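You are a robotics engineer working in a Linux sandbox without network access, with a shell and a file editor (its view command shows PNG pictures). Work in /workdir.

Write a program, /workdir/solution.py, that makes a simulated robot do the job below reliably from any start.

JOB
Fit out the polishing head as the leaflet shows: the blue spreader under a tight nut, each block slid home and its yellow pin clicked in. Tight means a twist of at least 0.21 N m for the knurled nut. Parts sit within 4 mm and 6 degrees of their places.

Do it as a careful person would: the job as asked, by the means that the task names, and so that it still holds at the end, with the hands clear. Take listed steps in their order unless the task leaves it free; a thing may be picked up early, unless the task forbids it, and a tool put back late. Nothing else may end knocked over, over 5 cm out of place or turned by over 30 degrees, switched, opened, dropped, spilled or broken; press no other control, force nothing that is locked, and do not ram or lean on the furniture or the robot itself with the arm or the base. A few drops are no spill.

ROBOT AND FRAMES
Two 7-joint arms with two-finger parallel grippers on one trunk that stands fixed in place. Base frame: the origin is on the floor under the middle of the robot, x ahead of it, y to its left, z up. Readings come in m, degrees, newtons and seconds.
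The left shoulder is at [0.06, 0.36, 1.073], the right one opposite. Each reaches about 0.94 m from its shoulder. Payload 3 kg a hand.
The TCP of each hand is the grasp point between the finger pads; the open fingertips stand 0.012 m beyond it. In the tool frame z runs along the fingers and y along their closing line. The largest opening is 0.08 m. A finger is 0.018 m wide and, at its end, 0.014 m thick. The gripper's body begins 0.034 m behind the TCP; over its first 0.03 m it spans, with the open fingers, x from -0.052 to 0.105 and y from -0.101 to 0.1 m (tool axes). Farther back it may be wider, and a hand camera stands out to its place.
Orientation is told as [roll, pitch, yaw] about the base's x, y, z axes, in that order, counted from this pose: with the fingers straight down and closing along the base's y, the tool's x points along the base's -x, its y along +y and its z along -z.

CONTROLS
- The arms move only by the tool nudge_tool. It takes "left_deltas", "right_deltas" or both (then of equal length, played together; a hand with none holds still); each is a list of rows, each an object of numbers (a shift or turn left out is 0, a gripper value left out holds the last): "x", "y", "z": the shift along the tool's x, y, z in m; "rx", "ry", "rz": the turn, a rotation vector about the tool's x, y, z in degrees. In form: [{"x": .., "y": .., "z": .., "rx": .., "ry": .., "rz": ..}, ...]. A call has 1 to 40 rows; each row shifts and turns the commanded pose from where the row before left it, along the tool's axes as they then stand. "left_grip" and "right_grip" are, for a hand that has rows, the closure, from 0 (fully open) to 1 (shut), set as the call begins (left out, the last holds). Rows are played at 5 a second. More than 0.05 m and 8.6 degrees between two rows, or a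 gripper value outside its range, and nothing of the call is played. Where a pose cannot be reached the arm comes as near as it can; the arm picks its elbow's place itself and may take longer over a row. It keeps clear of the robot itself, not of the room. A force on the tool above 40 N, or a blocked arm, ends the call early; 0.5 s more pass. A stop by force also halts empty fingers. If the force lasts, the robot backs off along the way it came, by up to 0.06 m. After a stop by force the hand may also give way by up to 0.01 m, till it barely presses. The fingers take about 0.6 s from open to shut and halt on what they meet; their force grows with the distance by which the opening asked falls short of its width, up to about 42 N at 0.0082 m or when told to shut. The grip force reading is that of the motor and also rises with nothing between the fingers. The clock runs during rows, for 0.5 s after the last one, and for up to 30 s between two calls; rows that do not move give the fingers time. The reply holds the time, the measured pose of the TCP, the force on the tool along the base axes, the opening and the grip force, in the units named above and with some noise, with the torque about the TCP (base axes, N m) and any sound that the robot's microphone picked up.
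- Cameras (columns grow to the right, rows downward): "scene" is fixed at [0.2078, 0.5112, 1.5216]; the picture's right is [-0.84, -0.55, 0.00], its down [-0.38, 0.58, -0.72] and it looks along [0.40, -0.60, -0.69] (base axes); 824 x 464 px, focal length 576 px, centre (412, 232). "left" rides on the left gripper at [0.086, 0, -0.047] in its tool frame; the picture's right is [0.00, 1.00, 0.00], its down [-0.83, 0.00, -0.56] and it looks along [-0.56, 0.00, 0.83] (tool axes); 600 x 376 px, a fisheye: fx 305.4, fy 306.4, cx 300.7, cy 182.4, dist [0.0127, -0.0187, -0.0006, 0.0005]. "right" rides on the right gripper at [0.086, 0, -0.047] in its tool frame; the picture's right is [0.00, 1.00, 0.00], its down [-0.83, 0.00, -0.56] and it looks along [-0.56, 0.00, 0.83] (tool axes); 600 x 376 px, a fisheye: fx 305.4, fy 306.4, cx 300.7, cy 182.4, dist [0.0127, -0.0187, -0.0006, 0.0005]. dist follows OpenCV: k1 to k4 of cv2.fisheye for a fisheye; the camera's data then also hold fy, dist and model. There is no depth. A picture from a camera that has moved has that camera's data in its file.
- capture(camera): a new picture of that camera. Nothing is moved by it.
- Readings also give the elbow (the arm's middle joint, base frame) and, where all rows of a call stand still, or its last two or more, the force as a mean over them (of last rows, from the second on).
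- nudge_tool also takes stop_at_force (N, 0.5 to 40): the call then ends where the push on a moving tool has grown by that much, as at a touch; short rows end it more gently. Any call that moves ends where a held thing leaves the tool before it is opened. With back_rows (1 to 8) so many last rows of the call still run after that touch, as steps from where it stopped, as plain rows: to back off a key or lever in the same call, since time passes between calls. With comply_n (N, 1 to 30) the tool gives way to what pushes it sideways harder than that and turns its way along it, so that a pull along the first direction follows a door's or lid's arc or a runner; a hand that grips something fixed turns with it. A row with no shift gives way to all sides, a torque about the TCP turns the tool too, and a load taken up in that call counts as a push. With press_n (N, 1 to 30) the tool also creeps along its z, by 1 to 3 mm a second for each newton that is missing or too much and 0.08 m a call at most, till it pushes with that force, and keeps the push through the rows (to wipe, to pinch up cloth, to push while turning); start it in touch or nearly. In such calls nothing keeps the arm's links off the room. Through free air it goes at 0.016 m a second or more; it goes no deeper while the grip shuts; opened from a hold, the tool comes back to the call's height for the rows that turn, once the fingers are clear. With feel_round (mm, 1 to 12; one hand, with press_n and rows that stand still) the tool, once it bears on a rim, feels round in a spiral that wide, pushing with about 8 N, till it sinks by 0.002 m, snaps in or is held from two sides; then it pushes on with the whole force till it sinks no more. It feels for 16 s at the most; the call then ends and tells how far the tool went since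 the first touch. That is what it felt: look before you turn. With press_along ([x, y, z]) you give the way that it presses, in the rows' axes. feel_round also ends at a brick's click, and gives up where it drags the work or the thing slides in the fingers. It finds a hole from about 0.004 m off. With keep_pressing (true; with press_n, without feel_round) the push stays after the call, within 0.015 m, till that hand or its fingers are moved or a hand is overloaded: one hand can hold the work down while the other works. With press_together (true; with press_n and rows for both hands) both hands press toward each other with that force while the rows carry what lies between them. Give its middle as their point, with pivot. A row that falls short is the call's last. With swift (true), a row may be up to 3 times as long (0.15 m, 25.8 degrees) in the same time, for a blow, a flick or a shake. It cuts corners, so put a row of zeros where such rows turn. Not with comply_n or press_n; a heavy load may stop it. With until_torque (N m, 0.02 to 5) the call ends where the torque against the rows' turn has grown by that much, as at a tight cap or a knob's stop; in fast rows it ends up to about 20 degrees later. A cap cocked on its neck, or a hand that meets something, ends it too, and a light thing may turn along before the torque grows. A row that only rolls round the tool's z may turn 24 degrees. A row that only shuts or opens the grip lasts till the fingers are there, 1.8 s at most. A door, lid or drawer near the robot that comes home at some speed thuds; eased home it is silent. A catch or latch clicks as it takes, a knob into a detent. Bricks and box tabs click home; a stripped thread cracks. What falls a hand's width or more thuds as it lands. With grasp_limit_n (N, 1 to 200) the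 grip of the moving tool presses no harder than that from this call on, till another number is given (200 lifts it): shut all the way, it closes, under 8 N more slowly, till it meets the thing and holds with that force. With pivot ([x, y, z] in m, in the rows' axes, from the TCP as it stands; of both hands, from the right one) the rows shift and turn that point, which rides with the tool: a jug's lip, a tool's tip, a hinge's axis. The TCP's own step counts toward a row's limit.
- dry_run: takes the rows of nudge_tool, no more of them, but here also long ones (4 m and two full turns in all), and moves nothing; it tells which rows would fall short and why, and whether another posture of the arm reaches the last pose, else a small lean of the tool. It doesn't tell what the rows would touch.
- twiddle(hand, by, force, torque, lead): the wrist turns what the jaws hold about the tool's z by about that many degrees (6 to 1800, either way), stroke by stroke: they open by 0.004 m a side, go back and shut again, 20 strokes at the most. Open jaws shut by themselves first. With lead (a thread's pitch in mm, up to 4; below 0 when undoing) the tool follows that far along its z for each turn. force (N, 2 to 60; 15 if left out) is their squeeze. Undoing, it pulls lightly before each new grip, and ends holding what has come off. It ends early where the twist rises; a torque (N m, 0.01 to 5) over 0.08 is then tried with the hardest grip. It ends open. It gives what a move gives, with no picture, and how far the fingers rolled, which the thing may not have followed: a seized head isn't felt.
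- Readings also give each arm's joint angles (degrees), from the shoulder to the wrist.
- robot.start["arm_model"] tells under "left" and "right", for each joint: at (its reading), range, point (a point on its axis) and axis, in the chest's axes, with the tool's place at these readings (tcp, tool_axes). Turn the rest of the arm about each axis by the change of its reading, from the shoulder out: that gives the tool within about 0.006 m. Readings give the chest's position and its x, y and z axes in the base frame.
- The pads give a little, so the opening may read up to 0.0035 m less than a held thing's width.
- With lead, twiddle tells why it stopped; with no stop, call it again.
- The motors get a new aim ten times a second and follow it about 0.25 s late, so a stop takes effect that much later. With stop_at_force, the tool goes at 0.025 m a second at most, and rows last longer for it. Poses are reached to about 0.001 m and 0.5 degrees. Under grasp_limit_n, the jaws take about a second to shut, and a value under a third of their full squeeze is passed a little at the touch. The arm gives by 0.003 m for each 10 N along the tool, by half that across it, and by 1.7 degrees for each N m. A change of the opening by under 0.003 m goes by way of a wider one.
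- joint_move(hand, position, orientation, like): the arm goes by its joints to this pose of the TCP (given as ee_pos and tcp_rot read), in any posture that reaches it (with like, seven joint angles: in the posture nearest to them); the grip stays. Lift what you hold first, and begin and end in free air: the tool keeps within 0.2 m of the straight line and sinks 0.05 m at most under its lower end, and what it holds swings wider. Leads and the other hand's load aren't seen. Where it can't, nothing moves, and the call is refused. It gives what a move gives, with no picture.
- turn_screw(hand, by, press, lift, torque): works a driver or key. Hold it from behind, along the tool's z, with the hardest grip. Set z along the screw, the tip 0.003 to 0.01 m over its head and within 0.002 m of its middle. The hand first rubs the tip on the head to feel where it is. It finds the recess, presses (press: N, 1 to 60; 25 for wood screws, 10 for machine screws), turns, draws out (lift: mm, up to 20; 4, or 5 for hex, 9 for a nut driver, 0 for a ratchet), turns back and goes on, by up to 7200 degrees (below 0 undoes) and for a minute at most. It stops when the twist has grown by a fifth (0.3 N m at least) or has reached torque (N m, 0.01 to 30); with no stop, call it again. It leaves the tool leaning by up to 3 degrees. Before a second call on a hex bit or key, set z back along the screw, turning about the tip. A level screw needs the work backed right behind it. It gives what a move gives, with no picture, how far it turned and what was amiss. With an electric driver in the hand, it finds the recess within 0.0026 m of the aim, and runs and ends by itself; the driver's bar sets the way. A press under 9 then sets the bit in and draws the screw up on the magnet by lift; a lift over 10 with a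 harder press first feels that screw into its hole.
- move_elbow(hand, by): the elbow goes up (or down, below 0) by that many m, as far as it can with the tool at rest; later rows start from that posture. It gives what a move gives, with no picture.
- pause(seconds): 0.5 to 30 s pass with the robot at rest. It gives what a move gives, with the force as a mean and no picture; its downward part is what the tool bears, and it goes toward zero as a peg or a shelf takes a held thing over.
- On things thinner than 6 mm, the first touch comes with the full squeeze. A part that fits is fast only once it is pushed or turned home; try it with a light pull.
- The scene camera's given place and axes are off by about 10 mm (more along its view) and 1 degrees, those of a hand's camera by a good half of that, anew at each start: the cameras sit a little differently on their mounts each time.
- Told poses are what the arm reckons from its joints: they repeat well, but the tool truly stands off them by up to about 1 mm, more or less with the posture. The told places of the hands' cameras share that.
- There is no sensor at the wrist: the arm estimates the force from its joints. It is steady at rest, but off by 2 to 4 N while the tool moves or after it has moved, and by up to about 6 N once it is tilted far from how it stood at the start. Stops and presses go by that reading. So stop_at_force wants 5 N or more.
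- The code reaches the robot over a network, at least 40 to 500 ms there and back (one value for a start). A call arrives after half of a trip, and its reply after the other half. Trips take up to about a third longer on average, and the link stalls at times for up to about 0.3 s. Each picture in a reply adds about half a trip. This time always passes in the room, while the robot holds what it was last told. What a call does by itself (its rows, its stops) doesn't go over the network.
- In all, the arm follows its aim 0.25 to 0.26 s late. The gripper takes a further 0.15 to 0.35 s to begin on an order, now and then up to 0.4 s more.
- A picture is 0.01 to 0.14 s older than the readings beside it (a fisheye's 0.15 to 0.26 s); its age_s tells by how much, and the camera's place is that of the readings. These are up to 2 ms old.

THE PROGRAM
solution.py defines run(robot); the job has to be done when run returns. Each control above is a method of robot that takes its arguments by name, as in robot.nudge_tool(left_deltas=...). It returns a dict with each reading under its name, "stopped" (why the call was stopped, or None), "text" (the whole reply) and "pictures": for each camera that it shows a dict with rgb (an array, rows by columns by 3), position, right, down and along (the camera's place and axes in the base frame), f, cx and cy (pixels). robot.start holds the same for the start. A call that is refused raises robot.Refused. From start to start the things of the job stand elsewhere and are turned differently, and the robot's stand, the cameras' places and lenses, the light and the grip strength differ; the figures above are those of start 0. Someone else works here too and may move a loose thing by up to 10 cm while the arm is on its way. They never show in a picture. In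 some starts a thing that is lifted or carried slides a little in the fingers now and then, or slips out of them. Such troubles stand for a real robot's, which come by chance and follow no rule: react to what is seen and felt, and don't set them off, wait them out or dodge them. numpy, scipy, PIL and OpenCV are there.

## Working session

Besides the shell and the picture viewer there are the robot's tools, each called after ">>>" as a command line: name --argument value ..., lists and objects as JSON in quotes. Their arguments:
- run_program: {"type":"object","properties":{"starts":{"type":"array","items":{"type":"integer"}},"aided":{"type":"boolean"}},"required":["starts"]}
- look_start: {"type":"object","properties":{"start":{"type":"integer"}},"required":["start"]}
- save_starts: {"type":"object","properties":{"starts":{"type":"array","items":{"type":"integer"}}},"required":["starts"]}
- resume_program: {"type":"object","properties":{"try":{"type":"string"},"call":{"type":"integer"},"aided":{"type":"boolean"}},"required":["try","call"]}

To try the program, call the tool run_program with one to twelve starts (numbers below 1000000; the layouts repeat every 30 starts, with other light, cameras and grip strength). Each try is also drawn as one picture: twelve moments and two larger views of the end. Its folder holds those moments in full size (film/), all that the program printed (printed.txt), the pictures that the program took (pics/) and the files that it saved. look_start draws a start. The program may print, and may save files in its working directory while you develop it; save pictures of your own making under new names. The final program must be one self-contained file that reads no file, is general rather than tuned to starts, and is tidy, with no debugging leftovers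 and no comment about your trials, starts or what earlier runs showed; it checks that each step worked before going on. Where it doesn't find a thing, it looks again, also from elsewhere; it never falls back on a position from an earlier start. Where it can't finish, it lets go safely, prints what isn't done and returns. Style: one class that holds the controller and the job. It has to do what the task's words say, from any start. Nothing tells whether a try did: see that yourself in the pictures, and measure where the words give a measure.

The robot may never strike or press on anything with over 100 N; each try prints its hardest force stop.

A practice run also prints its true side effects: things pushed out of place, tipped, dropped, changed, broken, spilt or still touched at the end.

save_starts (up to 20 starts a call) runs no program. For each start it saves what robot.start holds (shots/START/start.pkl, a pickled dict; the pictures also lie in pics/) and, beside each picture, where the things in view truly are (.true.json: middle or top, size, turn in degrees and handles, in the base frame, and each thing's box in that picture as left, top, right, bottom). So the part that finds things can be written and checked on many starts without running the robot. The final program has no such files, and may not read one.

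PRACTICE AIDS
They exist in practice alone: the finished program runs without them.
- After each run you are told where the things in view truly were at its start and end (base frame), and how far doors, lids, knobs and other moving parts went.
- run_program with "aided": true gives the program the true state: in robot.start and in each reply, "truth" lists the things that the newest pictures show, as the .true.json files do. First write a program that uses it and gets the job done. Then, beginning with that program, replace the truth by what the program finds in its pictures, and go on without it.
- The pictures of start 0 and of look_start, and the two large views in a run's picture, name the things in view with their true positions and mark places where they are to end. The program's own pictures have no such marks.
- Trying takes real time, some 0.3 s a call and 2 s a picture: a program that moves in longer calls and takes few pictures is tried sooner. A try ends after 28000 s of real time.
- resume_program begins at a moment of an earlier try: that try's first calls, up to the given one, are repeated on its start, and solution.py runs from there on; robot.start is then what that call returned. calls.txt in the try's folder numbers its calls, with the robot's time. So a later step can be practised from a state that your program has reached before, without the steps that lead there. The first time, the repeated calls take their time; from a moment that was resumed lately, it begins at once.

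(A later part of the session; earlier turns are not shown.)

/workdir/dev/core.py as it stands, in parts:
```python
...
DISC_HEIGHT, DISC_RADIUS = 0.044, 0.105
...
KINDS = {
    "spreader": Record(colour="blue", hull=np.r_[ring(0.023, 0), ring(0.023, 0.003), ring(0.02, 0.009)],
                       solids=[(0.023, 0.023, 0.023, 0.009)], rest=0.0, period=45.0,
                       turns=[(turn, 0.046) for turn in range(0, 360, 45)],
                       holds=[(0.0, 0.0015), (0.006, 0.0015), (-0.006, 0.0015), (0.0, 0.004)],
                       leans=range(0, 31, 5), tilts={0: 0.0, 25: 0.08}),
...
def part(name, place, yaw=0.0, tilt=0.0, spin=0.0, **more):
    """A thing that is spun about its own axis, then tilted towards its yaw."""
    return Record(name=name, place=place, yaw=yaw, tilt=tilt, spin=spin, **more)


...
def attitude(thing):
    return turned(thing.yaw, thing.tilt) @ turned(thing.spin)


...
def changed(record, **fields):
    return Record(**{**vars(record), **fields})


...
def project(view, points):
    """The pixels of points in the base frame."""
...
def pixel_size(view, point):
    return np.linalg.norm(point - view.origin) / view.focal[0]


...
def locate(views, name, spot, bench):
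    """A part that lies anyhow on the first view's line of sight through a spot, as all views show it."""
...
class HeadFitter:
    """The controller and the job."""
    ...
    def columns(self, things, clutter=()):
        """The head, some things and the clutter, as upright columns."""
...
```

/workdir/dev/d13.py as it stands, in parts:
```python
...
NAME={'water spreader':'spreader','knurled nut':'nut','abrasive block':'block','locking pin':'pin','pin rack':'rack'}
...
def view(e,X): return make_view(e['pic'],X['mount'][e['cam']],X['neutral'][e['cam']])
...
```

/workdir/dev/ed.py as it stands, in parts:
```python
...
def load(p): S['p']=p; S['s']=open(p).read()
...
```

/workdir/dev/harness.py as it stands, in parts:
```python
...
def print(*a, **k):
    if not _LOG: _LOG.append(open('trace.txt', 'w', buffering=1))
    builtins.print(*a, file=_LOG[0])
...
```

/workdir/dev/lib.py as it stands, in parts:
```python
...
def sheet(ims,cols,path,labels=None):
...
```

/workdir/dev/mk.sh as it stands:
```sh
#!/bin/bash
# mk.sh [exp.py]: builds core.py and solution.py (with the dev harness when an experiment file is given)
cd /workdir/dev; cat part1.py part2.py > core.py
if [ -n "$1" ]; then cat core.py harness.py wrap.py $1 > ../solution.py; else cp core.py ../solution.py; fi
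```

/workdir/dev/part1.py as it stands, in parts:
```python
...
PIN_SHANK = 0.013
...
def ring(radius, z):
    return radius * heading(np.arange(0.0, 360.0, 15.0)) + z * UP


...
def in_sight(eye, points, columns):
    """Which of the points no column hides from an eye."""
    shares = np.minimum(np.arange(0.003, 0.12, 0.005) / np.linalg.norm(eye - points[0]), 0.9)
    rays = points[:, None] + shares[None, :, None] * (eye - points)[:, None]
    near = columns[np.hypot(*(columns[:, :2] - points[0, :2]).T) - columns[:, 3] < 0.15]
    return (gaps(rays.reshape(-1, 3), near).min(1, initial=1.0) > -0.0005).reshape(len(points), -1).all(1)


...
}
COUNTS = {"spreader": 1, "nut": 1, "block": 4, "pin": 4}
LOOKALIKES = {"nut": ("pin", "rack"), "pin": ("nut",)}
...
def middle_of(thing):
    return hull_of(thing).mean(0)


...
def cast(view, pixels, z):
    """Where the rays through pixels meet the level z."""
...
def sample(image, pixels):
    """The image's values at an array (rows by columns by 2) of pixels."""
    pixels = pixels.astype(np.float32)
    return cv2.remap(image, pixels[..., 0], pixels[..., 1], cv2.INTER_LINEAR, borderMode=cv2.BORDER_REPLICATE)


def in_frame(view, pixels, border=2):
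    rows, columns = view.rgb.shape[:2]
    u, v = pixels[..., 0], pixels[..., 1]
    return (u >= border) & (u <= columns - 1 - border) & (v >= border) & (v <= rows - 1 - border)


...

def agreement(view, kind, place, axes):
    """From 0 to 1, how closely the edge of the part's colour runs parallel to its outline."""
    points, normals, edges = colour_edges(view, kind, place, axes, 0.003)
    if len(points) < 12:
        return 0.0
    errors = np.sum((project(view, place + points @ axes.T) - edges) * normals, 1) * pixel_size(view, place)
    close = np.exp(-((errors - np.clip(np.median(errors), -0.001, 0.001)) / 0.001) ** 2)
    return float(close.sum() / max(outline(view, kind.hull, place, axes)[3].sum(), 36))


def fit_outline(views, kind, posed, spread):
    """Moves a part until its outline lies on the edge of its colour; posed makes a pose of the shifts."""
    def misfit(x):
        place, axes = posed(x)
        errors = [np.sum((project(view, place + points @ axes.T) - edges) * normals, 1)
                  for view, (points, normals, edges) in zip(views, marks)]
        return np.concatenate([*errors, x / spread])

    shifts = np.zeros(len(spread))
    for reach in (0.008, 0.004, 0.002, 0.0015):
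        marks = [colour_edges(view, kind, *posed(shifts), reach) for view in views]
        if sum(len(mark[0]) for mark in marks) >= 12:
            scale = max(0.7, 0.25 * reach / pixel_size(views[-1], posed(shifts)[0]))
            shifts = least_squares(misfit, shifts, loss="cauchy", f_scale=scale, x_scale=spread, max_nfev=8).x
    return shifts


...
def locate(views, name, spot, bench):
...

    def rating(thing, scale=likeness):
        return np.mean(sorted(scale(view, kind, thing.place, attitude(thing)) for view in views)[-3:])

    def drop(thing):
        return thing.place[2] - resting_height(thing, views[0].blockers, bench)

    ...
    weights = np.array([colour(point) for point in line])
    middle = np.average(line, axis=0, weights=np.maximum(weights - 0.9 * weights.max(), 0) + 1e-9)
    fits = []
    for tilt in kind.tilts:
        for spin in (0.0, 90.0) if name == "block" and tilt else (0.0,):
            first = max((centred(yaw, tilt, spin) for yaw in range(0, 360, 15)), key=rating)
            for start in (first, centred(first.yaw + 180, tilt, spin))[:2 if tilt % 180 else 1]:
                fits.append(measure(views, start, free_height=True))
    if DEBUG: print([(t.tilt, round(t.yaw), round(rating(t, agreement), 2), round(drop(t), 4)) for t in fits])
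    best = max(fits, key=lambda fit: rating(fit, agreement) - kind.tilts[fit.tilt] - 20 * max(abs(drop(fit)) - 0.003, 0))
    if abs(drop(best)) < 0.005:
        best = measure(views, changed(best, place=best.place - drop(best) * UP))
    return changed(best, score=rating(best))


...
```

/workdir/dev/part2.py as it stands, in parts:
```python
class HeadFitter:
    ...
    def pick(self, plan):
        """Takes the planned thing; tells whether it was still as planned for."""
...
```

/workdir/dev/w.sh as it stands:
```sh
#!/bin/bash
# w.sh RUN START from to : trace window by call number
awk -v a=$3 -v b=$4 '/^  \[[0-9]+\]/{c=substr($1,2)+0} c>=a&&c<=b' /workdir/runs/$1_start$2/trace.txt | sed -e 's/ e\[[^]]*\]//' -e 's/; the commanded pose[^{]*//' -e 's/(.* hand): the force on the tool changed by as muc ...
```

View /workdir/v/a.png

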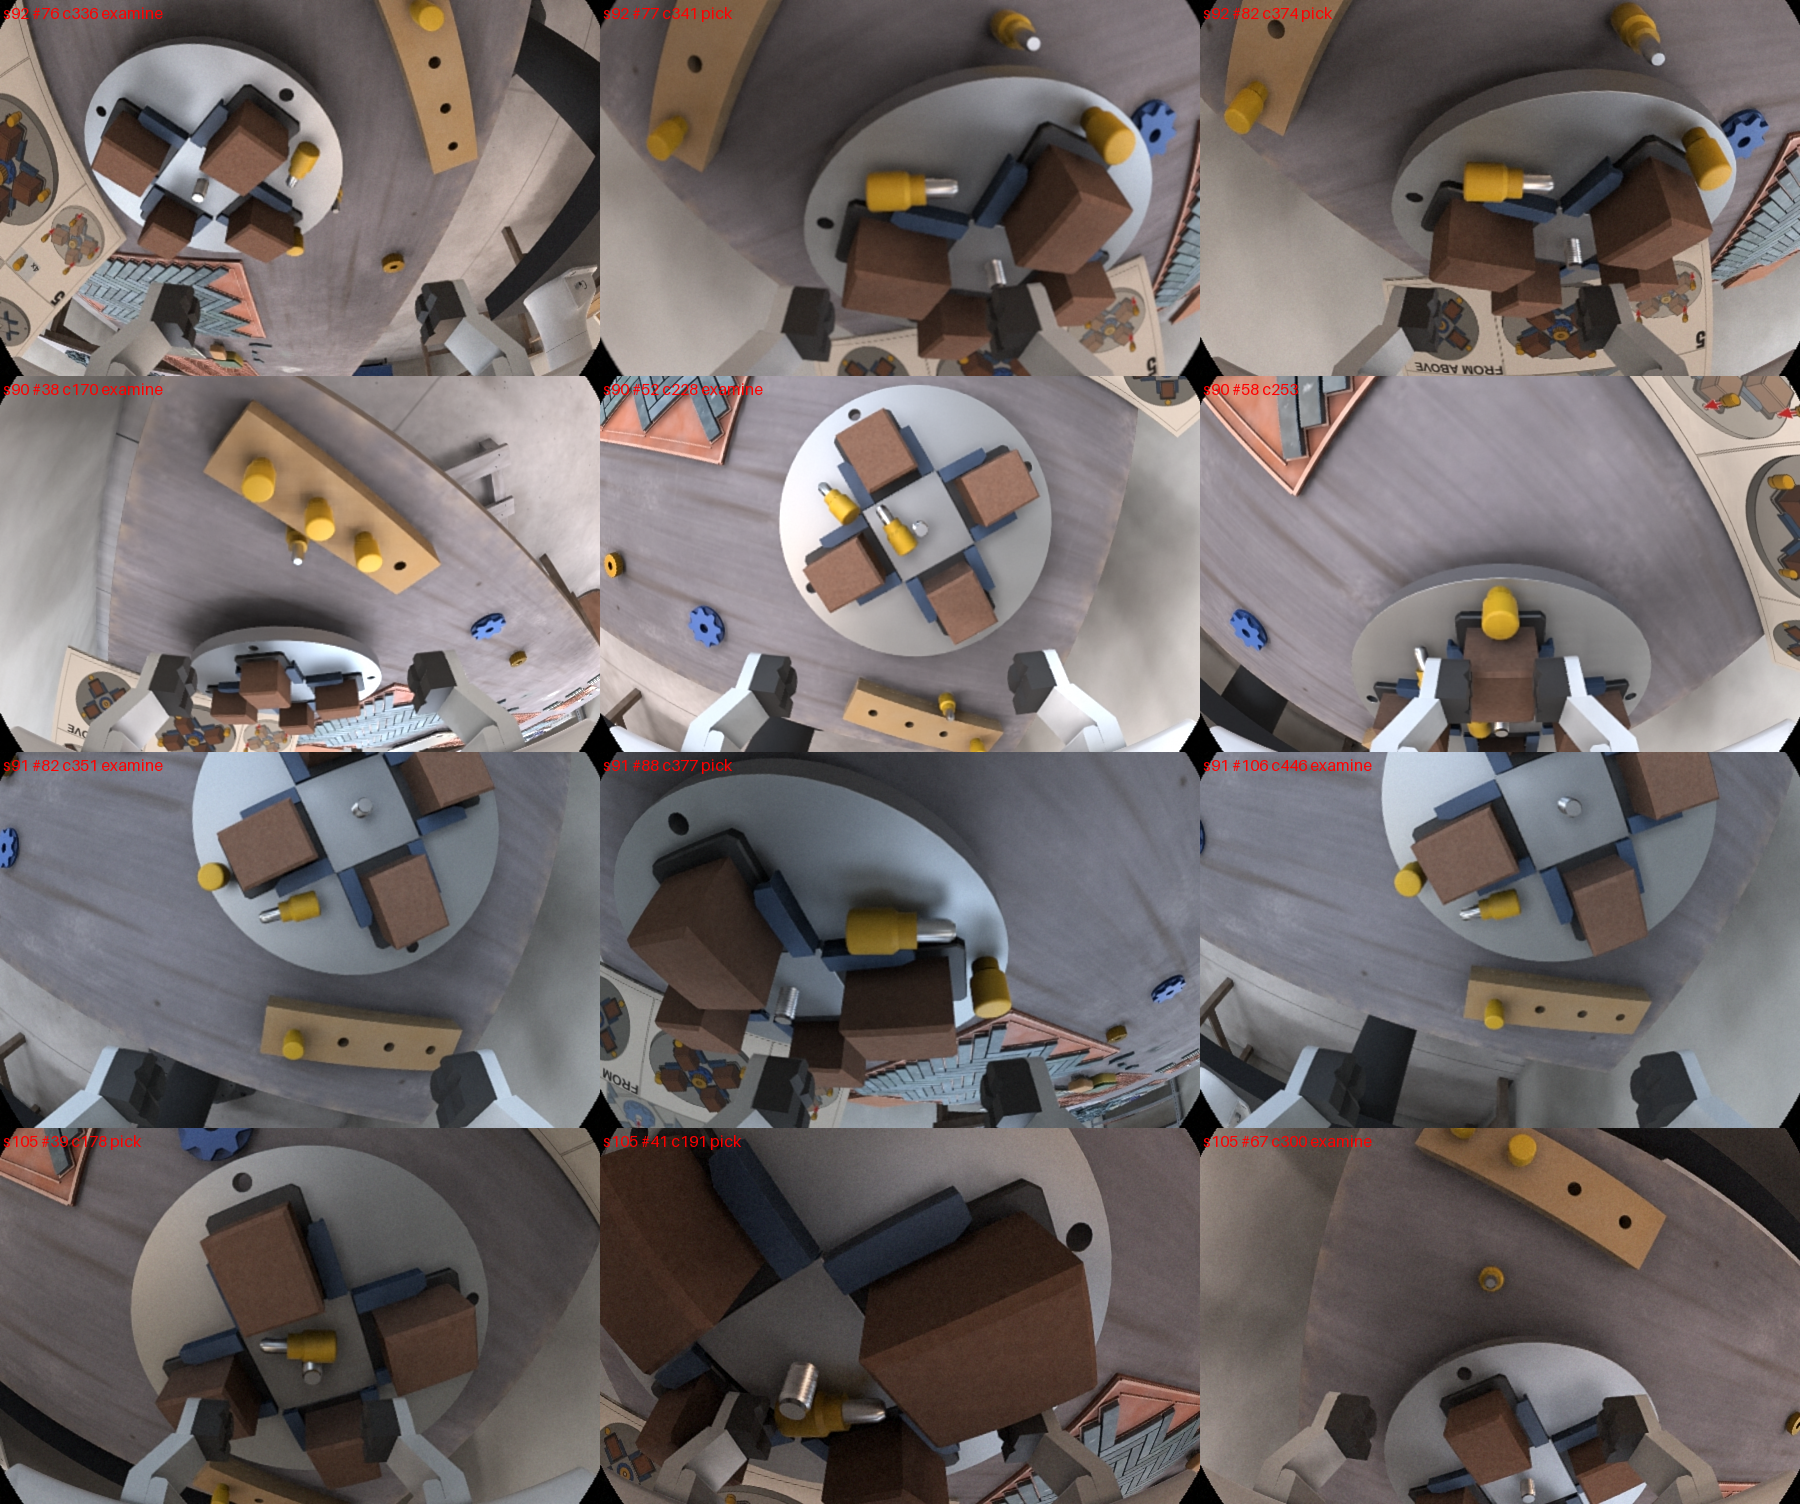

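```bash
cd /workdir/dev && for s in 96 100 105 107 90 93; do echo "== $s"; grep -h -E "^> (pick|press_pin)|^Trouble|snap|grip: 1.0" ../runs/016_start$s/trace.txt | awk '/pick <pin/{p=1} p' | sed -e 's/  \[\([0-9]*\)\].*snap.*/   snap \1/' -e 's/  \[\([0-9]*\)\].*grip: 1.0.* \(w0.[0-9]*\).*/   \2/' | cut -c1-170 | tr '\n' ' ' | sed 's/> pick/\n/g' | grep -v " t0 " | sed -e 's/seat \[[^]]*\]//' | cut -c1-250; done; cat t30.py; cat d15.py; cat d13.py
```

```text
== 96

 <pin@[ 0.5849 -0.1817  0.7276] y229 t90 right lean90 off[0.004 0.    0.029] turn180 way-1 sw0.028 w0.016 cost105 yaws 49>180  t90 final= Trouble: the pin is not between the fingers 
 <pin@[ 0.5862 -0.1811  0.7276] y227 t90 right lean-90 off[-0.008  0.     0.029] turn0 way1 sw-0.028 w0.016 cost94 yaws 227>0  t90 final=    w0.0147 
 <pin@[0.4884 0.028  0.7276] y363 t90 right lean-45 off[-0.008  0.     0.029] turn0 way1 sw0.000 w0.016 cost41 yaws 3>-45  t0.0 final=    w0.0147    snap 243 
 <pin@[ 0.5554 -0.1882  0.7276] y273 t90 right lean0 off[ 0.    -0.018  0.004] turn90 way0 sw0.000 w0.036 cost41 yaws 3>180  t90 final=Fa    w0.0351 
 <pin@[0.5372 0.0455 0.7276] y90 t90 left lean0 off[0.    0.018 0.004] turn-90 way0 sw0.000 w0.036 cost25 yaws -0>0  t90 final=False>    w0.0351 Trouble: the pin has left the fingers 
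 <pin@[0.5383 0.0461 0.7276] y450 t90 left lean10 off[0.    0.018 0.008] turn-90 way0 sw0.000 w0.036 cost46 yaws -0>45  t90 final=False>    w0.0351 
 <pin@[0.5486 0.0529 0.7276] y137 t90 right lean-40 off[-0.008  0.     0.029] turn0 way1 sw0.000 w0.016 cost55 yaws 137>115  t0.0 fina    w0.0147    snap 395 
 <pin@[ 0.4886 -0.1744  0.7276] y383 t90 right lean0 off[ 0.    -0.018  0.008] turn90 way0 sw0.000 w0.036 cost26 yaws 113>90  t90 final=F    w0.0354 
 <pin@[0.4961 0.0255 0.7276] y358 t90 right lean-50 off[-0.008  0.     0.029] turn0 way1 sw0.000 w0.016 cost125 yaws -2>85  t0.0 final    w0.0144 Trouble: the right arm was stopped: stopped in row 2 (right hand): the force on the tool passed its limi
 <pin@[0.4937 0.0252 0.7276] y362 t90 right lean65 off[0.008 0.    0.029] turn180 way-1 sw0.000 w0.016 cost134 yaws 182>-95  t0.0 fina    w0.0144 > press_pin right    w0.0    snap 542 
== 100

 <pin@[ 0.5351 -0.1185  0.7719] y16 t90 right lean-80 off[-0.008  0.     0.029] turn0 way1 sw0.000 w0.016 cost53 yaws 16>0  t90 final=Fal    w0.0145 
 <pin@[0.4637 0.067  0.7279] y359 t90 right lean-55 off[-0.008  0.     0.029] turn0 way1 sw0.000 w0.016 cost43 yaws -1>-35  t0.0 final    w0.0146    snap 258 
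 <pin@[ 0.5229 -0.2591  0.7279] y458 t90 right lean-85 off[-0.008  0.     0.029] turn0 way1 sw0.000 w0.016 cost6 yaws 98>0  t90 final=Fal    w0.0145 
 <pin@[0.4641 0.0639 0.7279] y361 t90 left lean-55 off[-0.008  0.     0.029] turn0 way1 sw0.000 w0.016 cost58 yaws 1>-115  t0.0 final=    w0.0146 > press_pin left    w0.0    snap 400 
== 105

 <pin@[ 0.4457 -0.0484  0.7764] y296 t90 left lean10 off[0.    0.018 0.008] turn-90 way0 sw0.000 w0.036 cost112 yaws -154>-45  t90 final= Trouble: the fingers met something on their way down to the pin 
 <pin@[ 0.4455 -0.0476  0.7764] y296 t90 right lean0 off[ 0.    -0.018  0.008] turn90 way0 sw0.018 w0.036 cost129 yaws 26>135  t90 final=    w0.0374 Trouble: the right arm was stopped: stopped in row 6 (right hand): the force on the tool passed its l
 <pin@[ 0.4471 -0.0294  0.777 ] y284 t90 right lean0 off[ 0.    -0.018  0.004] turn90 way0 sw0.000 w0.036 cost75 yaws 14>135  t90 final=F    w0.0353 
 <pin@[0.3414 0.0832 0.7274] y404 t90 left lean-40 off[-0.008  0.     0.029] turn0 way1 sw0.000 w0.016 cost40 yaws 44>-125  t0.0 final    w0.0149    snap 265 
== 107

 <pin@[ 0.4949 -0.148   0.7275] y369 t90 right lean5 off[0.    0.018 0.008] turn-90 way0 sw0.000 w0.036 cost27 yaws -81>-45  t90 final=Fa    w0.0354 
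 <pin@[0.4795 0.1634 0.7275] y404 t90 left lean-45 off[-0.008  0.     0.029] turn0 way1 sw0.000 w0.016 cost39 yaws 44>45  t0.0 final=T    w0.015    snap 277 
 <pin@[ 0.5    -0.0842  0.7275] y242 t90 right lean-90 off[-0.008  0.     0.029] turn0 way1 sw0.000 w0.016 cost27 yaws 242>135  t90 final    w0.0145 
 <pin@[0.5045 0.1645 0.7275] y494 t90 right lean-45 off[-0.008  0.     0.029] turn0 way1 sw0.000 w0.016 cost43 yaws 134>125  t0.0 fina    w0.0147    snap 380 
== 90

 <pin@[ 0.7497 -0.1421  0.7765] y235 t90 right lean0 off[0.    0.018 0.008] turn-90 way0 sw-0.018 w0.036 cost130 yaws 145>-45  t90 final= 
== 93

from d15 import *
import time,sys,core
core.DEBUG=len(sys.argv)>1
TOP={'pin':.036,'nut':.016,'block':.036,'spreader':.009}
for name,d,t,L,X in cases():
    if len(sys.argv)>1 and name not in sys.argv[1:]: continue
    f=HeadFitter.__new__(HeadFitter); f.head=X['head']; f.slot_yaw=X['slot_yaw']; f.bench=f.head[2]-DISC_HEIGHT
    known=[Record(**{'spin':0.,**k}) for k in d['loose']+d['fitted']]
    cols=f.columns(known); V=[changed(view(L[i],X),blockers=cols) for i in d['pics']]
    t0=time.time(); c=np.array(t['centre'])
    tr=traces(V[0],d['name'],known,f.bench)
    dist=[np.linalg.norm(s-c) for s in tr]
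    out=f"{name} {d['name']:8} t{t['tilt']:3} traces {np.round(dist,3)}"
    if tr and min(dist)<0.05:
        th=locate(V,d['name'],tr[int(np.argmin(dist))],f.bench)
        e=th.place+attitude(th)[:,2]*TOP[d['name']]/2-c
        out+=f" -> err {np.round(1000*e,1)} tilt {th.tilt:.0f} yaw {th.yaw:.0f}/{t['yaw']:.0f} spin {th.spin:.0f} s{th.score:.2f} {getattr(th,"star","")}"
    print(out,flush=True)
from d13 import *
import lib
def cases():
    for st,L,X in runs('015'):
        for k,d in enumerate(X['drops']):
            if len(d['pics'])==4 and len(d['truth'])==1:
                t=d['truth'][0]
                last=[u for u in L[d['pics'][-1]]['truth'] if u['name']==t['name']]
                if last: t=min(last,key=lambda u:np.linalg.norm(np.array(u['centre'])-t['centre']))
                yield f'{st}.{k}',d,t,L,X
if __name__=='__main__':
    ims,labs=[],[]
    for name,d,t,L,X in cases():
        if t['tilt']==0 and d['name']=='pin' and len(ims)%3: continue
        row=[]
        for i in d['pics'][1:3]:
            v=view(L[i],X); u=project(v,t['centre']).round().astype(int); h=int(0.03/pixel_size(v,np.array(t['centre'])))+(15 if d['name']=='block' else 0)
            p=np.pad(v.rgb,((200,200),(200,200),(0,0)))[u[1]+200-h:u[1]+200+h,u[0]+200-h:u[0]+200+h]
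            row.append(cv2.resize(p,(130,130),interpolation=cv2.INTER_CUBIC))
        ims.append(np.hstack(row)); labs.append(f"{name} t{t['tilt']}")
    lib.sheet(ims,5,'/workdir/v/a.png',labs)
import pickle,glob,numpy as np
from core import *
NAME={'water spreader':'spreader','knurled nut':'nut','abrasive block':'block','locking pin':'pin','pin rack':'rack'}
def runs(pat):
    for d in sorted(glob.glob(f'/workdir/runs/{pat}*')):
        L=pickle.load(open(d+'/log.pkl','rb')); X=pickle.load(open(d+'/extra.pkl','rb')); yield d.split('start')[1],L,X
def view(e,X): return make_view(e['pic'],X['mount'][e['cam']],X['neutral'][e['cam']])
def things(e): return [part(NAME[t['name']],np.r_[t['centre'][:2],t['foot_top_z'][0]-0.0005],t['yaw'],t['tilt']) for t in e['truth'] if t['name'] in NAME]
```

```bash
cd /workdir/dev && grep -h "^  \[321\]" ../runs/016_start96/trace.txt | cut -c1-600; sed -n '/321/p' ../runs/016_start96/calls.txt | head -3 | cut -c1-600; ./w.sh 016 105 380 430 200 | grep -v pause | cut -c1-200
```

```text
  [321] nudge l {deltas: 2, grip: 1.0} t604.8 [0.5383, 0.0635, 0.7329] [0.2, 0.2, 1.2] F[1.5, 2.0, 3.0] Tz0.02 w0.0351 q[20, 39, 10, 120, -17, 22, 45] e[0.3, 0.26, 1.27] STOP:stopped in row 1 (left hand): the force on the tool passed its limit at 40 N (the readings are from after the  
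321 604.8 s nudge_tool
  [380] pic#87 right
    measure <pin@[ 0.2368 -0.1934  0.7269] y0.0 t0 s0.96>
  [381] r {2} t669.9 [0.2388 -0.1923 0.7658] [0.2 29.9 40.2] F[0.3 -1.6 -2.1] Tz-0.07 w0.0283 q[-47 -59 111 155 68 72 -46]  
  [382] r {2} t671.0 [0.2388 -0.1922 0.7658] [0.2 29.8 40.2] F[-1.0 -1.8 -1.8] Tz0.0 w0.0283 q[-47 -59 111 155 68 72 -46]  
  [383] r {2} t672.0 [0.2385 -0.1909 0.7646] [-0.4 30.0 39.9] F[0.3 -1.8 -2.2] Tz-0.08 w0.0283 q[-47 -59 111 155 68 72 -45]  
  [384] r {2 grip: 1.0} t673.4 [0.2384 -0.1909 0.7646] [-0.4 30.0 39.9] F[0.0 -1.6 -2.9] Tz-0.07 w0.0149 q[-47 -59 111 155 68 72 -45]  
  [386] pic#88 right
    sag 0.0015
  [387] r {7} t676.8 [0.2387 -0.1913 0.7846] [0.4 30.2 40.2] F[-0.4 -0.3 -3.1] Tz0.04 w0.0149 q[-45 -57 107 156 65 74 -44]  
< pick = True
> fit_pin <pin@[ 0.2364 -0.1936  0.7284] y0 t0 right lean30 off[0.003 0.    0.037] turnNone way0 sw0.000 w0.016 cost49 yaws 40>-45 seat [ 0.5117 -0.1426  0.7504] t0.0 final=True>
  [388] r {16} t680.7 [0.5136 -0.1449 0.8164] [-0.2 29.9 -45.4] F[1.2 0.5 -2.3] Tz0.19 w0.0149 q[-98 -62 108 120 80 90 15]  
  [390] pic#89 right
    sag -0.0005
  [391] r {2} t683.2 [0.5141 -0.1449 0.8033] [0.1 29.8 -45.6] F[2.2 0.8 -2.1] Tz0.09 w0.0149 q[-98 -62 110 120 82 89 14]  
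< bring = ([ 0.514  -0.1449  0.7865] -45.2233 30.0000)
  [392] r {9 stop_at_force: 6.0} t685.5 [0.5139 -0.1445 0.7919] [0.2 30.3 -45.0] F[-0.5 0.5 -3.2] Tz0.01 w0.0149 q[-99 -63 111 120 82 89 13] STOP:row 8 force
  [393] r {5 press_n: 20.0 feel_round: 3.0} t693.0 [0.5152 -0.1437 0.7911] [-1.9 30.1 -46.2] F[1.7 0.6 -0.7] Tz0.21 w0.0149 q[-100 -63 112 118 81 89 15] STOP:row 5 (right hand): it sank and bears agai
  [394] r {2 grip: 0.725} t694.4 [0.5151 -0.1437 0.7911] [-1.9 30.1 -46.2] F[0.9 -1.4 -1.6] Tz0.1 w0.0218 q[-100 -63 112 118 81 89 15]  
  [395] r {5} t696.0 [0.5152 -0.1435 0.8308] [-0.1 30.0 -46.3] F[1.8 0.6 -1.8] Tz0.18 w0.0218 q[-97 -60 107 121 79 90 16]  
> press_pin right
  [396] r {2 grip: 1.0} t697.3 [0.5152 -0.1436 0.8307] [-0.1 30.0 -46.3] F[0.5 -0.1 -2.0] Tz0.17 w0.0 q[-97 -60 107 121 79 90 16]  
  [397] r {3} t698.5 [0.5106 -0.1416 0.8154] [-0.1 30.0 -45.4] F[1.3 0.6 -1.2] Tz0.13 w0.0 q[-97 -60 109 121 80 89 15]  
  [398] r {9 stop_at_force: 6.0} t700.6 [0.5105 -0.1414 0.8075] [-0.1 30.0 -45.4] F[-0.1 -0.6 -1.8] Tz0.19 w0.0 q[-98 -61 110 121 80 89 15] STOP:row 7 force
  [399] r {5 press_n: 20.0} t702.2 [0.5114 -0.1423 0.8071] [0.1 30.3 -45.2] F[-5.3 -3.3 20.6] Tz0.21 w0.0 q[-98 -61 110 120 81 89 14]  
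  [400] r {5} t703.9 [0.5104 -0.1409 0.8391] [0.1 30.3 -45.2] F[1.3 0.8 -2.7] Tz-0.03 w0.0 q[-96 -58 107 122 78 90 16]  
  [401] r {2 grip: 0.375} t705.5 [0.5104 -0.1409 0.839] [0.1 30.3 -45.2] F[0.8 1.0 -2.4] Tz-0.07 w0.0504 q[-96 -58 107 122 78 90 16]  
! press_pin: RuntimeError('the pin did not click in')
! fit_pin: RuntimeError('the pin did not click in')
Trouble: the pin did not click in
> recover <pin@[ 0.2364 -0.1936  0.7284] y0 t0 right lean30 off[0.003 0.    0.037] turnNone way0 sw0.000 w0.016 cost49 yaws 40>-45 seat [ 0.5117 -0.1426  0.7504] t0.0 final=True>
  [402] r {2 grip: 0.27} t706.8 [0.5104 -0.141 0.839] [0.1 30.3 -45.2] F[0.9 0.3 -2.5] Tz-0.07 w0.0583 q[-96 -58 107 122 78 90 16]  
  [403] r {2} t707.8 [0.5101 -0.1415 0.8593] [0.1 30.2 -45.2] F[-0.3 -0.9 -1.3] Tz0.0 w0.0583 q[-95 -57 104 122 76 91 17]  
  [404] r {13 grip: 0.0} t711.0 [0.5288 -0.1322 0.932] [0.0 20.0 25.9] F[1.4 -0.4 -0.5] Tz-0.08 w0.0799 q[-87 -56 99 112 48 87 -34]  
  [406] pic#90 right
> examine pin [ 0.5164 -0.1429  0.7749]
  [407] r {31 grip: 0.0} t720.0 [0.5492 -0.127 0.896] [0.3 -10.3 -154.5] F[-1.4 -1.4 -0.8] Tz0.1 w0.0799 q[-103 -30 126 119 28 57 -199]  
  [409] pic#91 right
  [410] r {13 grip: 0.0} t724.6 [0.5369 -0.1721 0.8962] [0.0 -9.9 125.5] F[-0.3 1.3 0.1] Tz0.02 w0.0799 q[-94 -30 112 130 48 53 -140]  
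  [412] pic#92 right
  [413] r {13 grip: 0.0} t729.2 [0.4912 -0.1684 0.8969] [0.1 -10.2 45.7] F[1.2 0.6 -0.1] Tz0.18 w0.0799 q[-68 -37 96 143 67 43 -69]  
  [415] pic#93 right
    locate <pin@[ 0.5141 -0.1425  0.7559] y0.0 t0 s0.94>
  [416] r {7 grip: 0.0} t733.7 [0.5036 -0.1684 0.932] [-0.4 20.1 23.4] F[0.0 -0.8 -1.1] Tz-0.11 w0.0799 q[-83 -48 98 121 43 81 -32]  
  [418] pic#94 right
  [419] joint r {} t738.9 [0.3899 -0.3599 1.0529] [0.2 -0.1 0.1] F[1.8 0.7 -1.1] Tz0.16 w0.0799 q[0 -39 0 158 0 62 0]  
  [420] l {19 grip: 0.0} t743.4 [0.5004 0.0119 0.9319] [-0.3 20.0 -38.5] F[2.4 0.2 1.2] Tz-0.01 w0.0799 q[6 28 36 106 -15 73 11]  
  [422] pic#95 left
  [423] joint l {} t748.4 [0.3613 0.6196 1.0523] [-0.1 0.1 40.7] F[0.4 0.1 2.5] Tz-0.05 w0.0799 q[-40 -25 -1 147 0 58 0]  
  [424] r {13 grip: 0.0} t751.6 [0.3083 -0.0609 0.9309] [-0.1 20.4 50.1] F[-0.1 -0.9 -1.4] Tz-0.02 w0.0799 q[26 -3 24 142 2 61 -1]  
  [426] pic#96 right
  [427] joint r {} t755.0 [0.3897 -0.36 1.0533] [0.2 0.0 -0.3] F[0.9 1.0 -1.3] Tz-0.05 w0.0799 q[0 -39 0 158 0 62 0]  
  [428] l {13 grip: 0.0} t759.0 [0.3545 0.1807 0.9607] [0.0 20.0 -31.3] F[2.0 0.6 0.1] Tz-0.11 w0.0799 q[1 -16 31 149 8 65 -7]  
  [430] pic#97 left
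```

```bash
cd /workdir/dev && cat > d16.py <<'EOF'
from d13 import *
import re
TOP={'pin':.036,'nut':.016,'block':.036,'spreader':.009}
def cases(pat):
    for d in sorted(glob.glob(f'/workdir/runs/{pat}*')):
        L=pickle.load(open(d+'/log.pkl','rb')); X=pickle.load(open(d+'/extra.pkl','rb'))
        lines=open(d+'/trace.txt').read().split('\n'); last=None
        for n,l in enumerate(lines):
            m=re.search(r'pic#(\d+)',l)
            if m and 'examine' not in L[int(m[1])]['tag']: last=int(m[1])
            if l.startswith('> examine'):
                name=l.split()[2]; spot=np.array(l[l.index('[')+1:l.index(']')].split(),float); pics=[last]
                for l2 in lines[n+1:]:
                    m=re.search(r'pic#(\d+)',l2)
                    if m: pics.append(int(m[1]))
                    if 'locate' in l2 or l2.startswith('!'): break
                if len(pics)<3: continue
                T={}
                for i in pics:
                    for t in L[i]['truth']:
                        if t['name'] in NAME: T[(t['name'],*np.round(t['centre'],2))]=t
                cand=[t for t in T.values() if NAME[t['name']]==name]
                if not cand: continue
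                t=min(cand,key=lambda t:np.linalg.norm(np.array(t['centre'])-spot))
                known=[part(NAME[u['name']],np.r_[u['centre'][:2],u['foot_top_z'][0]-0.0005],u['yaw']) for u in T.values() if u is not t and u['tilt']<10]
                f=HeadFitter.__new__(HeadFitter); f.head=X['head']; f.slot_yaw=X['slot_yaw']; f.bench=f.head[2]-DISC_HEIGHT
                cols=f.columns(known)
                yield f"{d.split('start')[1]}.{pics[-1]}",name,spot,t,[changed(view(L[i],X),blockers=cols) for i in pics],f
EOF
cat > t33.py <<'EOF'
from d16 import *
import sys,core
core.DEBUG=len(sys.argv)>2
for label,name,spot,t,V,f in cases(sys.argv[1]):
    if len(sys.argv)>2 and label not in sys.argv[2:]: continue
    if t['tilt']<5 and abs(t['centre'][2]-.747)<.002 and len(sys.argv)==2: continue
    th=locate(V,name,spot,f.bench); c=np.array(t['centre'])
    e=th.place+attitude(th)[:,2]*TOP[name]/2-c
    print(f"{label} {name} t{t['tilt']} z{c[2]:.3f} -> err {np.round(1000*e,1)} tilt {th.tilt:.0f} yaw {th.yaw%360:.0f}/{t['yaw']:.0f} s{th.score:.2f}",flush=True)
EOF
python3 t33.py 016
```

```text
100.38 pin t90 z0.772 -> err [-0.6  0.3 -0.1] tilt 90 yaw 15/110 s0.87
100.54 pin t90 z0.728 -> err [-2.3  0.7 -0.1] tilt 90 yaw 359/90 s0.93
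100.66 pin t90 z0.777 -> err [ 1.4 -0.3 -0.1] tilt 90 yaw 129/35 s0.86
100.73 pin t90 z0.728 -> err [ 0.4  0.7 -0.1] tilt 90 yaw 98/7 s0.97
100.82 pin t90 z0.728 -> err [-2.   0.3 -0.1] tilt 90 yaw 1/-90 s0.92
105.37 pin t90 z0.777 -> err [-0.7 -0.8 -0.6] tilt 90 yaw 298/-155 s0.89
105.46 pin t90 z0.777 -> err [1.4 0.2 0.1] tilt 90 yaw 283/-166 s0.95
105.55 pin t90 z0.728 -> err [ 0.3 -0.2 -0.6] tilt 90 yaw 44/-47 s0.98
105.67 pin t180 z0.738 -> err [-0.7 -0.9 -0.6] tilt 180 yaw 0/128 s0.60
105.74 pin t180 z0.738 -> err [-0.5 -0.9 -0.6] tilt 180 yaw 0/128 s0.61
105.93 pin t5 z0.773 -> err [ 1.1 -0.6  1.1] tilt 0 yaw 0/177 s0.94
107.37 pin t0 z0.782 -> err [-0.9  1.  -0.5] tilt 0 yaw 0/-53 s1.00
107.49 pin t90 z0.728 -> err [-1.3 -0.1 -0.5] tilt 90 yaw 9/-84 s0.92
107.58 pin t90 z0.728 -> err [-2.5 -0.1 -0.5] tilt 90 yaw 44/-45 s0.97
107.70 pin t90 z0.728 -> err [-0.5  0.9 -0.5] tilt 90 yaw 242/154 s0.97
107.82 pin t90 z0.728 -> err [-1.   0.4 -0.5] tilt 90 yaw 134/44 s0.95
90.38 pin t180 z0.738 -> err [  2.4   1.  -10.5] tilt 90 yaw 195/6 s0.70
90.45 pin t67 z0.774 -> err [ -5.5 -11.4   7.9] tilt 135 yaw 54/-99 s0.81
90.52 pin t90 z0.777 -> err [-0.5  1.1 -0.5] tilt 90 yaw 235/-40 s0.80
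91.37 pin t90 z0.728 -> err [-0.8 -0.5 -0.4] tilt 90 yaw 73/166 s0.90
91.70 pin t90 z0.772 -> err [ 1.   0.3 -0.4] tilt 90 yaw 308/36 s0.81
91.82 pin t90 z0.772 -> err [ 0.7  1.5 -0.4] tilt 90 yaw 304/36 s0.84
91.98 pin t90 z0.772 -> err [ 0.7  1.5 -0.4] tilt 90 yaw 304/36 s0.83
91.106 pin t90 z0.772 -> err [  7.7 -10.   -0.4] tilt 90 yaw 115/36 s0.74
92.38 pin t90 z0.728 -> err [-0.9 -0.1 -0.1] tilt 90 yaw 163/-107 s0.94
92.53 pin t90 z0.728 -> err [-1.2 -1.2 -0.1] tilt 90 yaw 85/175 s0.98
92.65 pin t180 z0.738 -> err [ -2.2   1.5 -10.1] tilt 90 yaw 314/-44 s0.57
92.76 pin t90 z0.772 -> err [-0.2 -0.6 -0.1] tilt 90 yaw 243/-24 s0.89
93.37 pin t90 z0.777 -> err [-9.7  9.3 -0. ] tilt 90 yaw 304/45 s0.75
93.44 pin t0 z0.738 -> err [-0.5  0.6 -0. ] tilt 0 yaw 0/-60 s1.00
93.59 pin t90 z0.777 -> err [-0.5  0.7 -0. ] tilt 90 yaw 207/-61 s0.71
96.39 pin t90 z0.728 -> err [ 1.   0.8 -0.4] tilt 90 yaw 229/-41 s0.97
96.50 pin t90 z0.728 -> err [-1.6 -0.1 -0.4] tilt 90 yaw 2/90 s0.93
96.62 pin t90 z0.728 -> err [ 0.4 -0.1 -0.4] tilt 90 yaw 273/-176 s0.79
96.71 pin t90 z0.728 -> err [-0.7  0.5 -0.4] tilt 90 yaw 90/-1 s0.99
96.79 pin t90 z0.728 -> err [-0.6  0.1 -0.4] tilt 90 yaw 90/-1 s0.99
96.88 pin t90 z0.728 -> err [ 0.4  1.1 -0.4] tilt 90 yaw 137/44 s0.94
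96.100 pin t90 z0.728 -> err [ 0.2  0.6 -0.4] tilt 90 yaw 23/111 s0.87
96.109 pin t90 z0.728 -> err [-1.9  0.  -0.4] tilt 90 yaw 358/88 s0.92
96.119 pin t90 z0.728 -> err [-1.3  0.8 -0.4] tilt 90 yaw 2/91 s0.92
```

```bash
cd /workdir/dev && python3 t33.py 016 90.38 92.65 105.67 91.106 93.37 90.45 && cat > t34.py <<'EOF'
from d16 import *
import sys,lib
ims,labs=[],[]
for label,name,spot,t,V,f in cases(sys.argv[1]):
    if label not in sys.argv[2:]: continue
    for v in V:
        u=project(v,t['centre']).round().astype(int); h=int(0.035/pixel_size(v,np.array(t['centre'])))
        def crop(a): return cv2.resize(np.pad(a,((300,300),(300,300),(0,0)))[u[1]+300-h:u[1]+300+h,u[0]+300-h:u[0]+300+h],(150,150),interpolation=cv2.INTER_CUBIC)
        m=(255*v.masks[KINDS[name].colour]).astype(np.uint8)
        ims.append(np.hstack([crop(v.rgb),crop(np.dstack([m]*3))])); labs.append(label)
lib.sheet(ims,4,'/workdir/v/a.png',labs)
EOF
python3 t34.py 016 90.38 92.65 105.67 91.106 93.37 90.45
```

```text
[(0, 0, np.float64(0.6), np.float64(-0.0216)), (45, 31, np.float64(0.34), np.float64(-0.01)), (45, 198, np.float64(0.44), np.float64(-0.015)), (90, 17, np.float64(0.39), np.float64(-0.0002)), (90, 209, np.float64(0.38), np.float64(-0.0016)), (135, 182, np.float64(0.44), np.float64(-0.0099)), (135, 376, np.float64(0.44), np.float64(-0.0065)), (180, 0, np.float64(0.61), np.float64(-0.0024))]
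105.67 pin t180 z0.738 -> err [-0.7 -0.9 -0.6] tilt 180 yaw 0/128 s0.60
[(0, 0, np.float64(0.58), np.float64(-0.0141)), (45, 196, np.float64(0.47), np.float64(-0.0127)), (45, 373, np.float64(0.48), np.float64(-0.0226)), (90, 194, np.float64(0.61), np.float64(-0.0013)), (90, 382, np.float64(0.56), np.float64(-0.0011)), (135, 196, np.float64(0.53), np.float64(-0.0102)), (135, 377, np.float64(0.48), np.float64(-0.0014)), (180, 0, np.float64(0.59), np.float64(0.0024))]
90.38 pin t180 z0.738 -> err [  2.4   1.  -10.5] tilt 90 yaw 195/6 s0.70
[(0, 0, np.float64(0.37), np.float64(-0.006)), (45, 235, np.float64(0.51), np.float64(-0.0125)), (45, 412, np.float64(0.35), np.float64(-0.0111)), (90, 66, np.float64(0.47), np.float64(0.007)), (90, 244, np.float64(0.5), np.float64(0.0061)), (135, 59, np.float64(0.56), np.float64(-0.0018)), (135, 222, np.float64(0.37), np.float64(-0.0032)), (180, 0, np.float64(0.37), np.float64(-0.0022))]
90.45 pin t67 z0.774 -> err [ -5.5 -11.4   7.9] tilt 135 yaw 54/-99 s0.81
[(0, 0, np.float64(0.42), np.float64(-0.009)), (45, 124, np.float64(0.49), np.float64(-0.0123)), (45, 300, np.float64(0.4), np.float64(-0.0173)), (90, 115, np.float64(0.59), np.float64(0.0007)), (90, 304, np.float64(0.58), np.float64(0.0003)), (135, 124, np.float64(0.46), np.float64(-0.0067)), (135, 294, np.float64(0.51), np.float64(-0.0051)), (180, 0, np.float64(0.46), np.float64(-0.0))]
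91.106 pin t90 z0.772 -> err [  7.7 -10.   -0.4] tilt 90 yaw 115/36 s0.74
[(0, 0, np.float64(0.51), np.float64(-0.0138)), (45, 106, np.float64(0.42), np.float64(-0.0239)), (45, 269, np.float64(0.37), np.float64(-0.015)), (90, 314, np.float64(0.62), np.float64(-0.0046)), (90, 507, np.float64(0.23), np.float64(-0.0006)), (135, 307, np.float64(0.5), np.float64(-0.0146)), (135, 553, np.float64(0.41), np.float64(-0.0062)), (180, 0, np.float64(0.62), np.float64(0.0026))]
92.65 pin t180 z0.738 -> err [ -2.2   1.5 -10.1] tilt 90 yaw 314/-44 s0.57
[(0, 0, np.float64(0.43), np.float64(-0.0037)), (45, 324, np.float64(0.51), np.float64(-0.0065)), (45, 483, np.float64(0.36), np.float64(-0.0108)), (90, 137, np.float64(0.52), np.float64(-0.0012)), (90, 304, np.float64(0.54), np.float64(0.0004)), (135, 123, np.float64(0.5), np.float64(0.0004)), (135, 310, np.float64(0.42), np.float64(-0.0021)), (180, 0, np.float64(0.47), np.float64(-0.0018))]
93.37 pin t90 z0.777 -> err [-9.7  9.3 -0. ] tilt 90 yaw 304/45 s0.75
```

View /workdir/v/a.png

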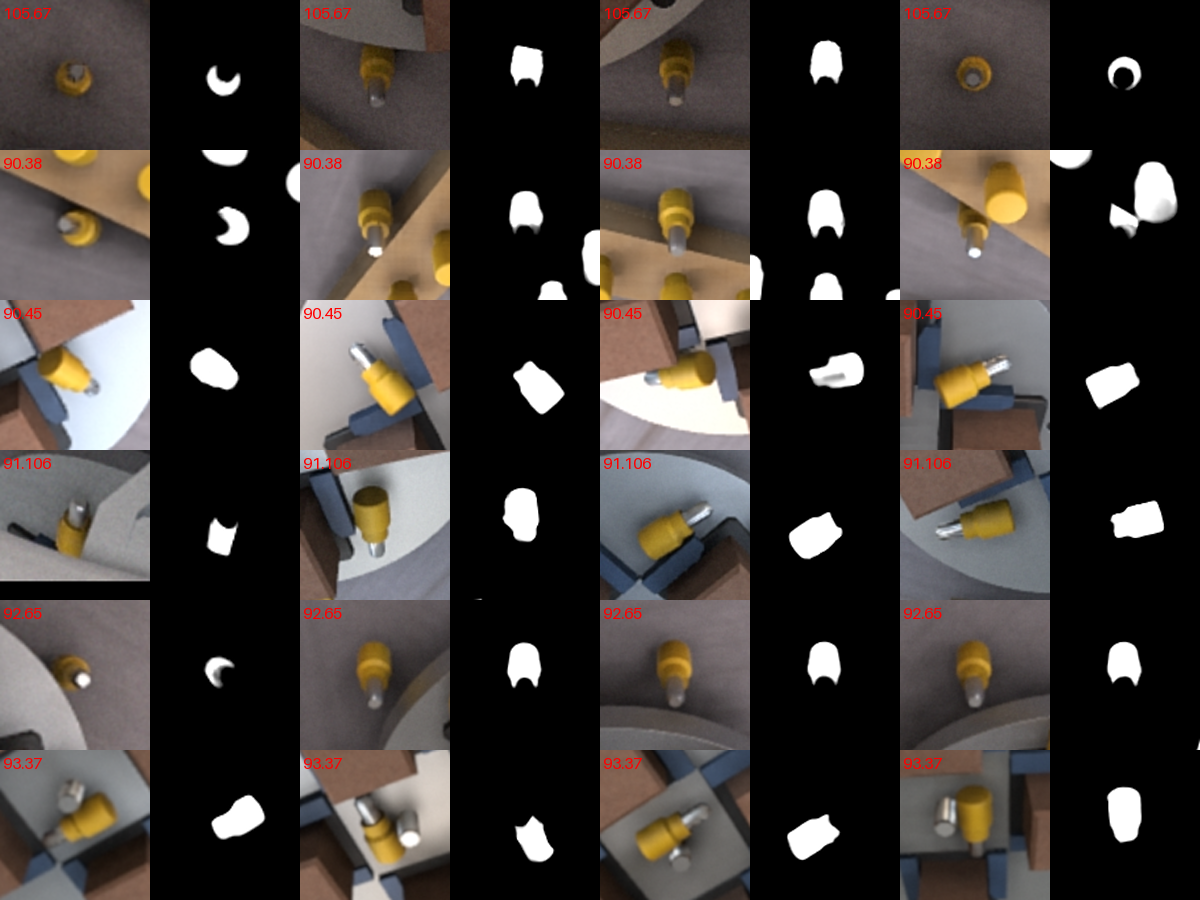

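```bash
cd /workdir/dev && cat ed.py && cp part1.py part1_016.py && cp part2.py part2_016.py && cat > e6.py <<'EOF'
s=open('part1.py').read()
def rep(a,b):
    global s
    assert s.count(a)==1,(s.count(a),a); s=s.replace(a,b)
i=s.index('def agreement('); j=s.index('def fit_outline(')
s=s[:i]+'''def overlap(view, thing):
    """From 0 to 1, how well a drawing of a thing covers the patch of its colour, as far as that is in sight."""
    kind, middle = KINDS[thing.name], middle_of(thing)
    cell = np.linalg.norm(np.ptp(kind.hull, axis=0)) / 40 / pixel_size(view, middle)
    corner = project(view, middle) - 24 * cell
    pixels = corner + cell * np.stack(np.meshgrid(np.arange(48), np.arange(48)), -1)
    pieces = [(thing.place + hull @ attitude(thing).T, coloured) for hull, coloured in PIECES.get(thing.name, [(kind.hull, 1)])]
    drawing = np.zeros((192, 192), np.float32)
    for points, coloured in sorted(pieces, key=lambda piece: -np.linalg.norm(piece[0].mean(0) - view.origin)):
        cv2.fillConvexPoly(drawing, cv2.convexHull(np.int32(4 * (project(view, points) - corner) / cell + 2)), coloured)
    drawing, seen = cv2.resize(drawing, (48, 48), interpolation=cv2.INTER_AREA), sample(view.masks[kind.colour], pixels)
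    near = (cv2.dilate(drawing, np.ones((9, 9))) > 0) & in_frame(view, pixels)
    if not near.any():
        return 0.0
    shown = in_sight(view.origin, cast(view, pixels[near], middle[2] + 0.004), view.blockers)
    both, either = (pick(drawing, seen)[near] @ shown for pick in (np.minimum, np.maximum))
    return float(both / max(either, 0.5 * drawing.sum()))


'''+s[j:]
rep('''COUNTS = {''','''PIECES = {"pin": [(np.r_[ring(0.004, 0), ring(0.004, PIN_SHANK)], 0), (np.r_[ring(0.006, PIN_SHANK), ring(0.006, 0.02)], 1),
                  (np.r_[ring(0.008, 0.02), ring(0.008, 0.036)], 1)]}
COUNTS = {''')
rep('''    def rating(thing, scale=likeness):
        return np.mean(sorted(scale(view, kind, thing.place, attitude(thing)) for view in views)[-3:])
''','''    def rating(thing):
        return np.mean(sorted(overlap(view, thing) for view in views)[-3:])
''')
s=s.replace('rating(t, agreement)','float(rating(t))').replace('rating(fit, agreement)','rating(fit)').replace('round(drop(t), 4)','round(float(drop(t)), 4)')
open('part1.py','w').write(s)
EOF
python3 e6.py && ./mk.sh exp5.py && time python3 t33.py 016 90.38 92.65 105.67 91.106 93.37 90.45 96.62 100.38
```

```text
"""tiny edit helpers: from ed import *; load('part2.py'); rep(a,b); method(name,new); func(name,new); save()"""
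import re
S={}
def load(p): S['p']=p; S['s']=open(p).read()
def save(): open(S['p'],'w').write(S['s'])
def rep(a,b):
    assert S['s'].count(a)==1,(S['s'].count(a),a)
    S['s']=S['s'].replace(a,b)
def method(name,new):
    s=S['s']; m=re.search(r'^    def '+name+r'\(.*?(?=^    def |^    # ----|^\ndef |\Z)',s,re.S|re.M); assert m,name
    new=new.strip('\n'); S['s']=s[:m.start()]+(new+'\n\n' if new else '')+s[m.end():]
def func(name,new):
    s=S['s']; m=re.search(r'^def '+name+r'\(.*?(?=^def |^@|^# |^[A-Z]|\Z)',s,re.S|re.M); assert m,name
    new=new.strip('\n'); S['s']=s[:m.start()]+(new+'\n\n\n' if new else '')+s[m.end():]
[(0, 0, 0.76, -0.0042), (45, 28, 0.73, -0.0171), (45, 190, 0.8, -0.0123), (90, 16, 0.87, 0.0006), (90, 191, 0.76, 0.0002), (135, 7, 0.76, -0.0049), (135, 213, 0.73, -0.0073), (180, 0, 0.7, 0.0012)]
100.38 pin t90 z0.772 -> err [-0.6  0.3 -0.1] tilt 90 yaw 15/110 s0.86
[(0, 0, 0.63, -0.0216), (45, 207, 0.55, -0.0151), (45, 358, 0.55, -0.0082), (90, 209, 0.53, -0.0016), (90, 377, 0.46, -0.0002), (135, 17, 0.49, -0.0065), (135, 200, 0.41, -0.0098), (180, 0, 0.69, -0.0024)]
105.67 pin t180 z0.738 -> err [-0.7 -0.9 -0.6] tilt 180 yaw 0/128 s0.74
[(0, 0, 0.68, -0.0141), (45, 196, 0.66, -0.0127), (45, 373, 0.68, -0.0226), (90, 194, 0.63, -0.0013), (90, 382, 0.67, -0.0011), (135, 23, 0.63, -0.0018), (135, 197, 0.52, -0.0104), (180, 0, 0.8, 0.0024)]
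90.38 pin t180 z0.738 -> err [-0.9  0.  -0.5] tilt 180 yaw 0/6 s0.77
[(0, 0, 0.63, -0.006), (45, 236, 0.8, -0.0125), (45, 411, 0.7, -0.011), (90, 66, 0.72, 0.007), (90, 244, 0.78, 0.0061), (135, 59, 0.71, -0.0018), (135, 222, 0.61, -0.0032), (180, 0, 0.45, -0.0022)]
90.45 pin t67 z0.774 -> err [1.4 1.9 3.6] tilt 90 yaw 244/-99 s0.78
[(0, 0, 0.68, -0.009), (45, 124, 0.76, -0.0123), (45, 300, 0.73, -0.0173), (90, 115, 0.75, 0.0007), (90, 304, 0.83, 0.0003), (135, 114, 0.56, -0.008), (135, 320, 0.71, -0.0047), (180, 0, 0.62, -0.0)]
91.106 pin t90 z0.772 -> err [ 0.9  1.9 -0.4] tilt 90 yaw 304/36 s0.83
[(0, 0, 0.68, -0.0138), (45, 111, 0.72, -0.0245), (45, 262, 0.56, -0.0158), (90, -17, 0.57, -0.0018), (90, 191, 0.49, -0.0011), (135, -7, 0.43, -0.0137), (135, 188, 0.64, -0.0058), (180, 0, 0.82, 0.0026)]
92.65 pin t180 z0.738 -> err [ 0.3 -1.4 -0.1] tilt 180 yaw 0/-44 s0.83
[(0, 0, 0.68, -0.0037), (45, 324, 0.75, -0.0065), (45, 483, 0.71, -0.0108), (90, 137, 0.8, -0.0012), (90, 304, 0.72, 0.0004), (135, 123, 0.7, 0.0005), (135, 309, 0.61, -0.002), (180, 0, 0.48, -0.0018)]
93.37 pin t90 z0.777 -> err [ 1.4 -0.7 -0. ] tilt 90 yaw 141/45 s0.79
[(0, 0, 0.66, -0.0212), (45, 290, 0.76, -0.0143), (45, 443, 0.77, -0.0133), (90, 273, 0.84, 0.0002), (90, 463, 0.76, 0.0005), (135, 261, 0.75, -0.0058), (135, 459, 0.62, -0.0058), (180, 0, 0.58, -0.0021)]
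96.62 pin t90 z0.728 -> err [ 0.4 -0.1 -0.4] tilt 90 yaw 273/-176 s0.84
real	1m33.317s
user	1m24.757s
sys	0m8.523s
```

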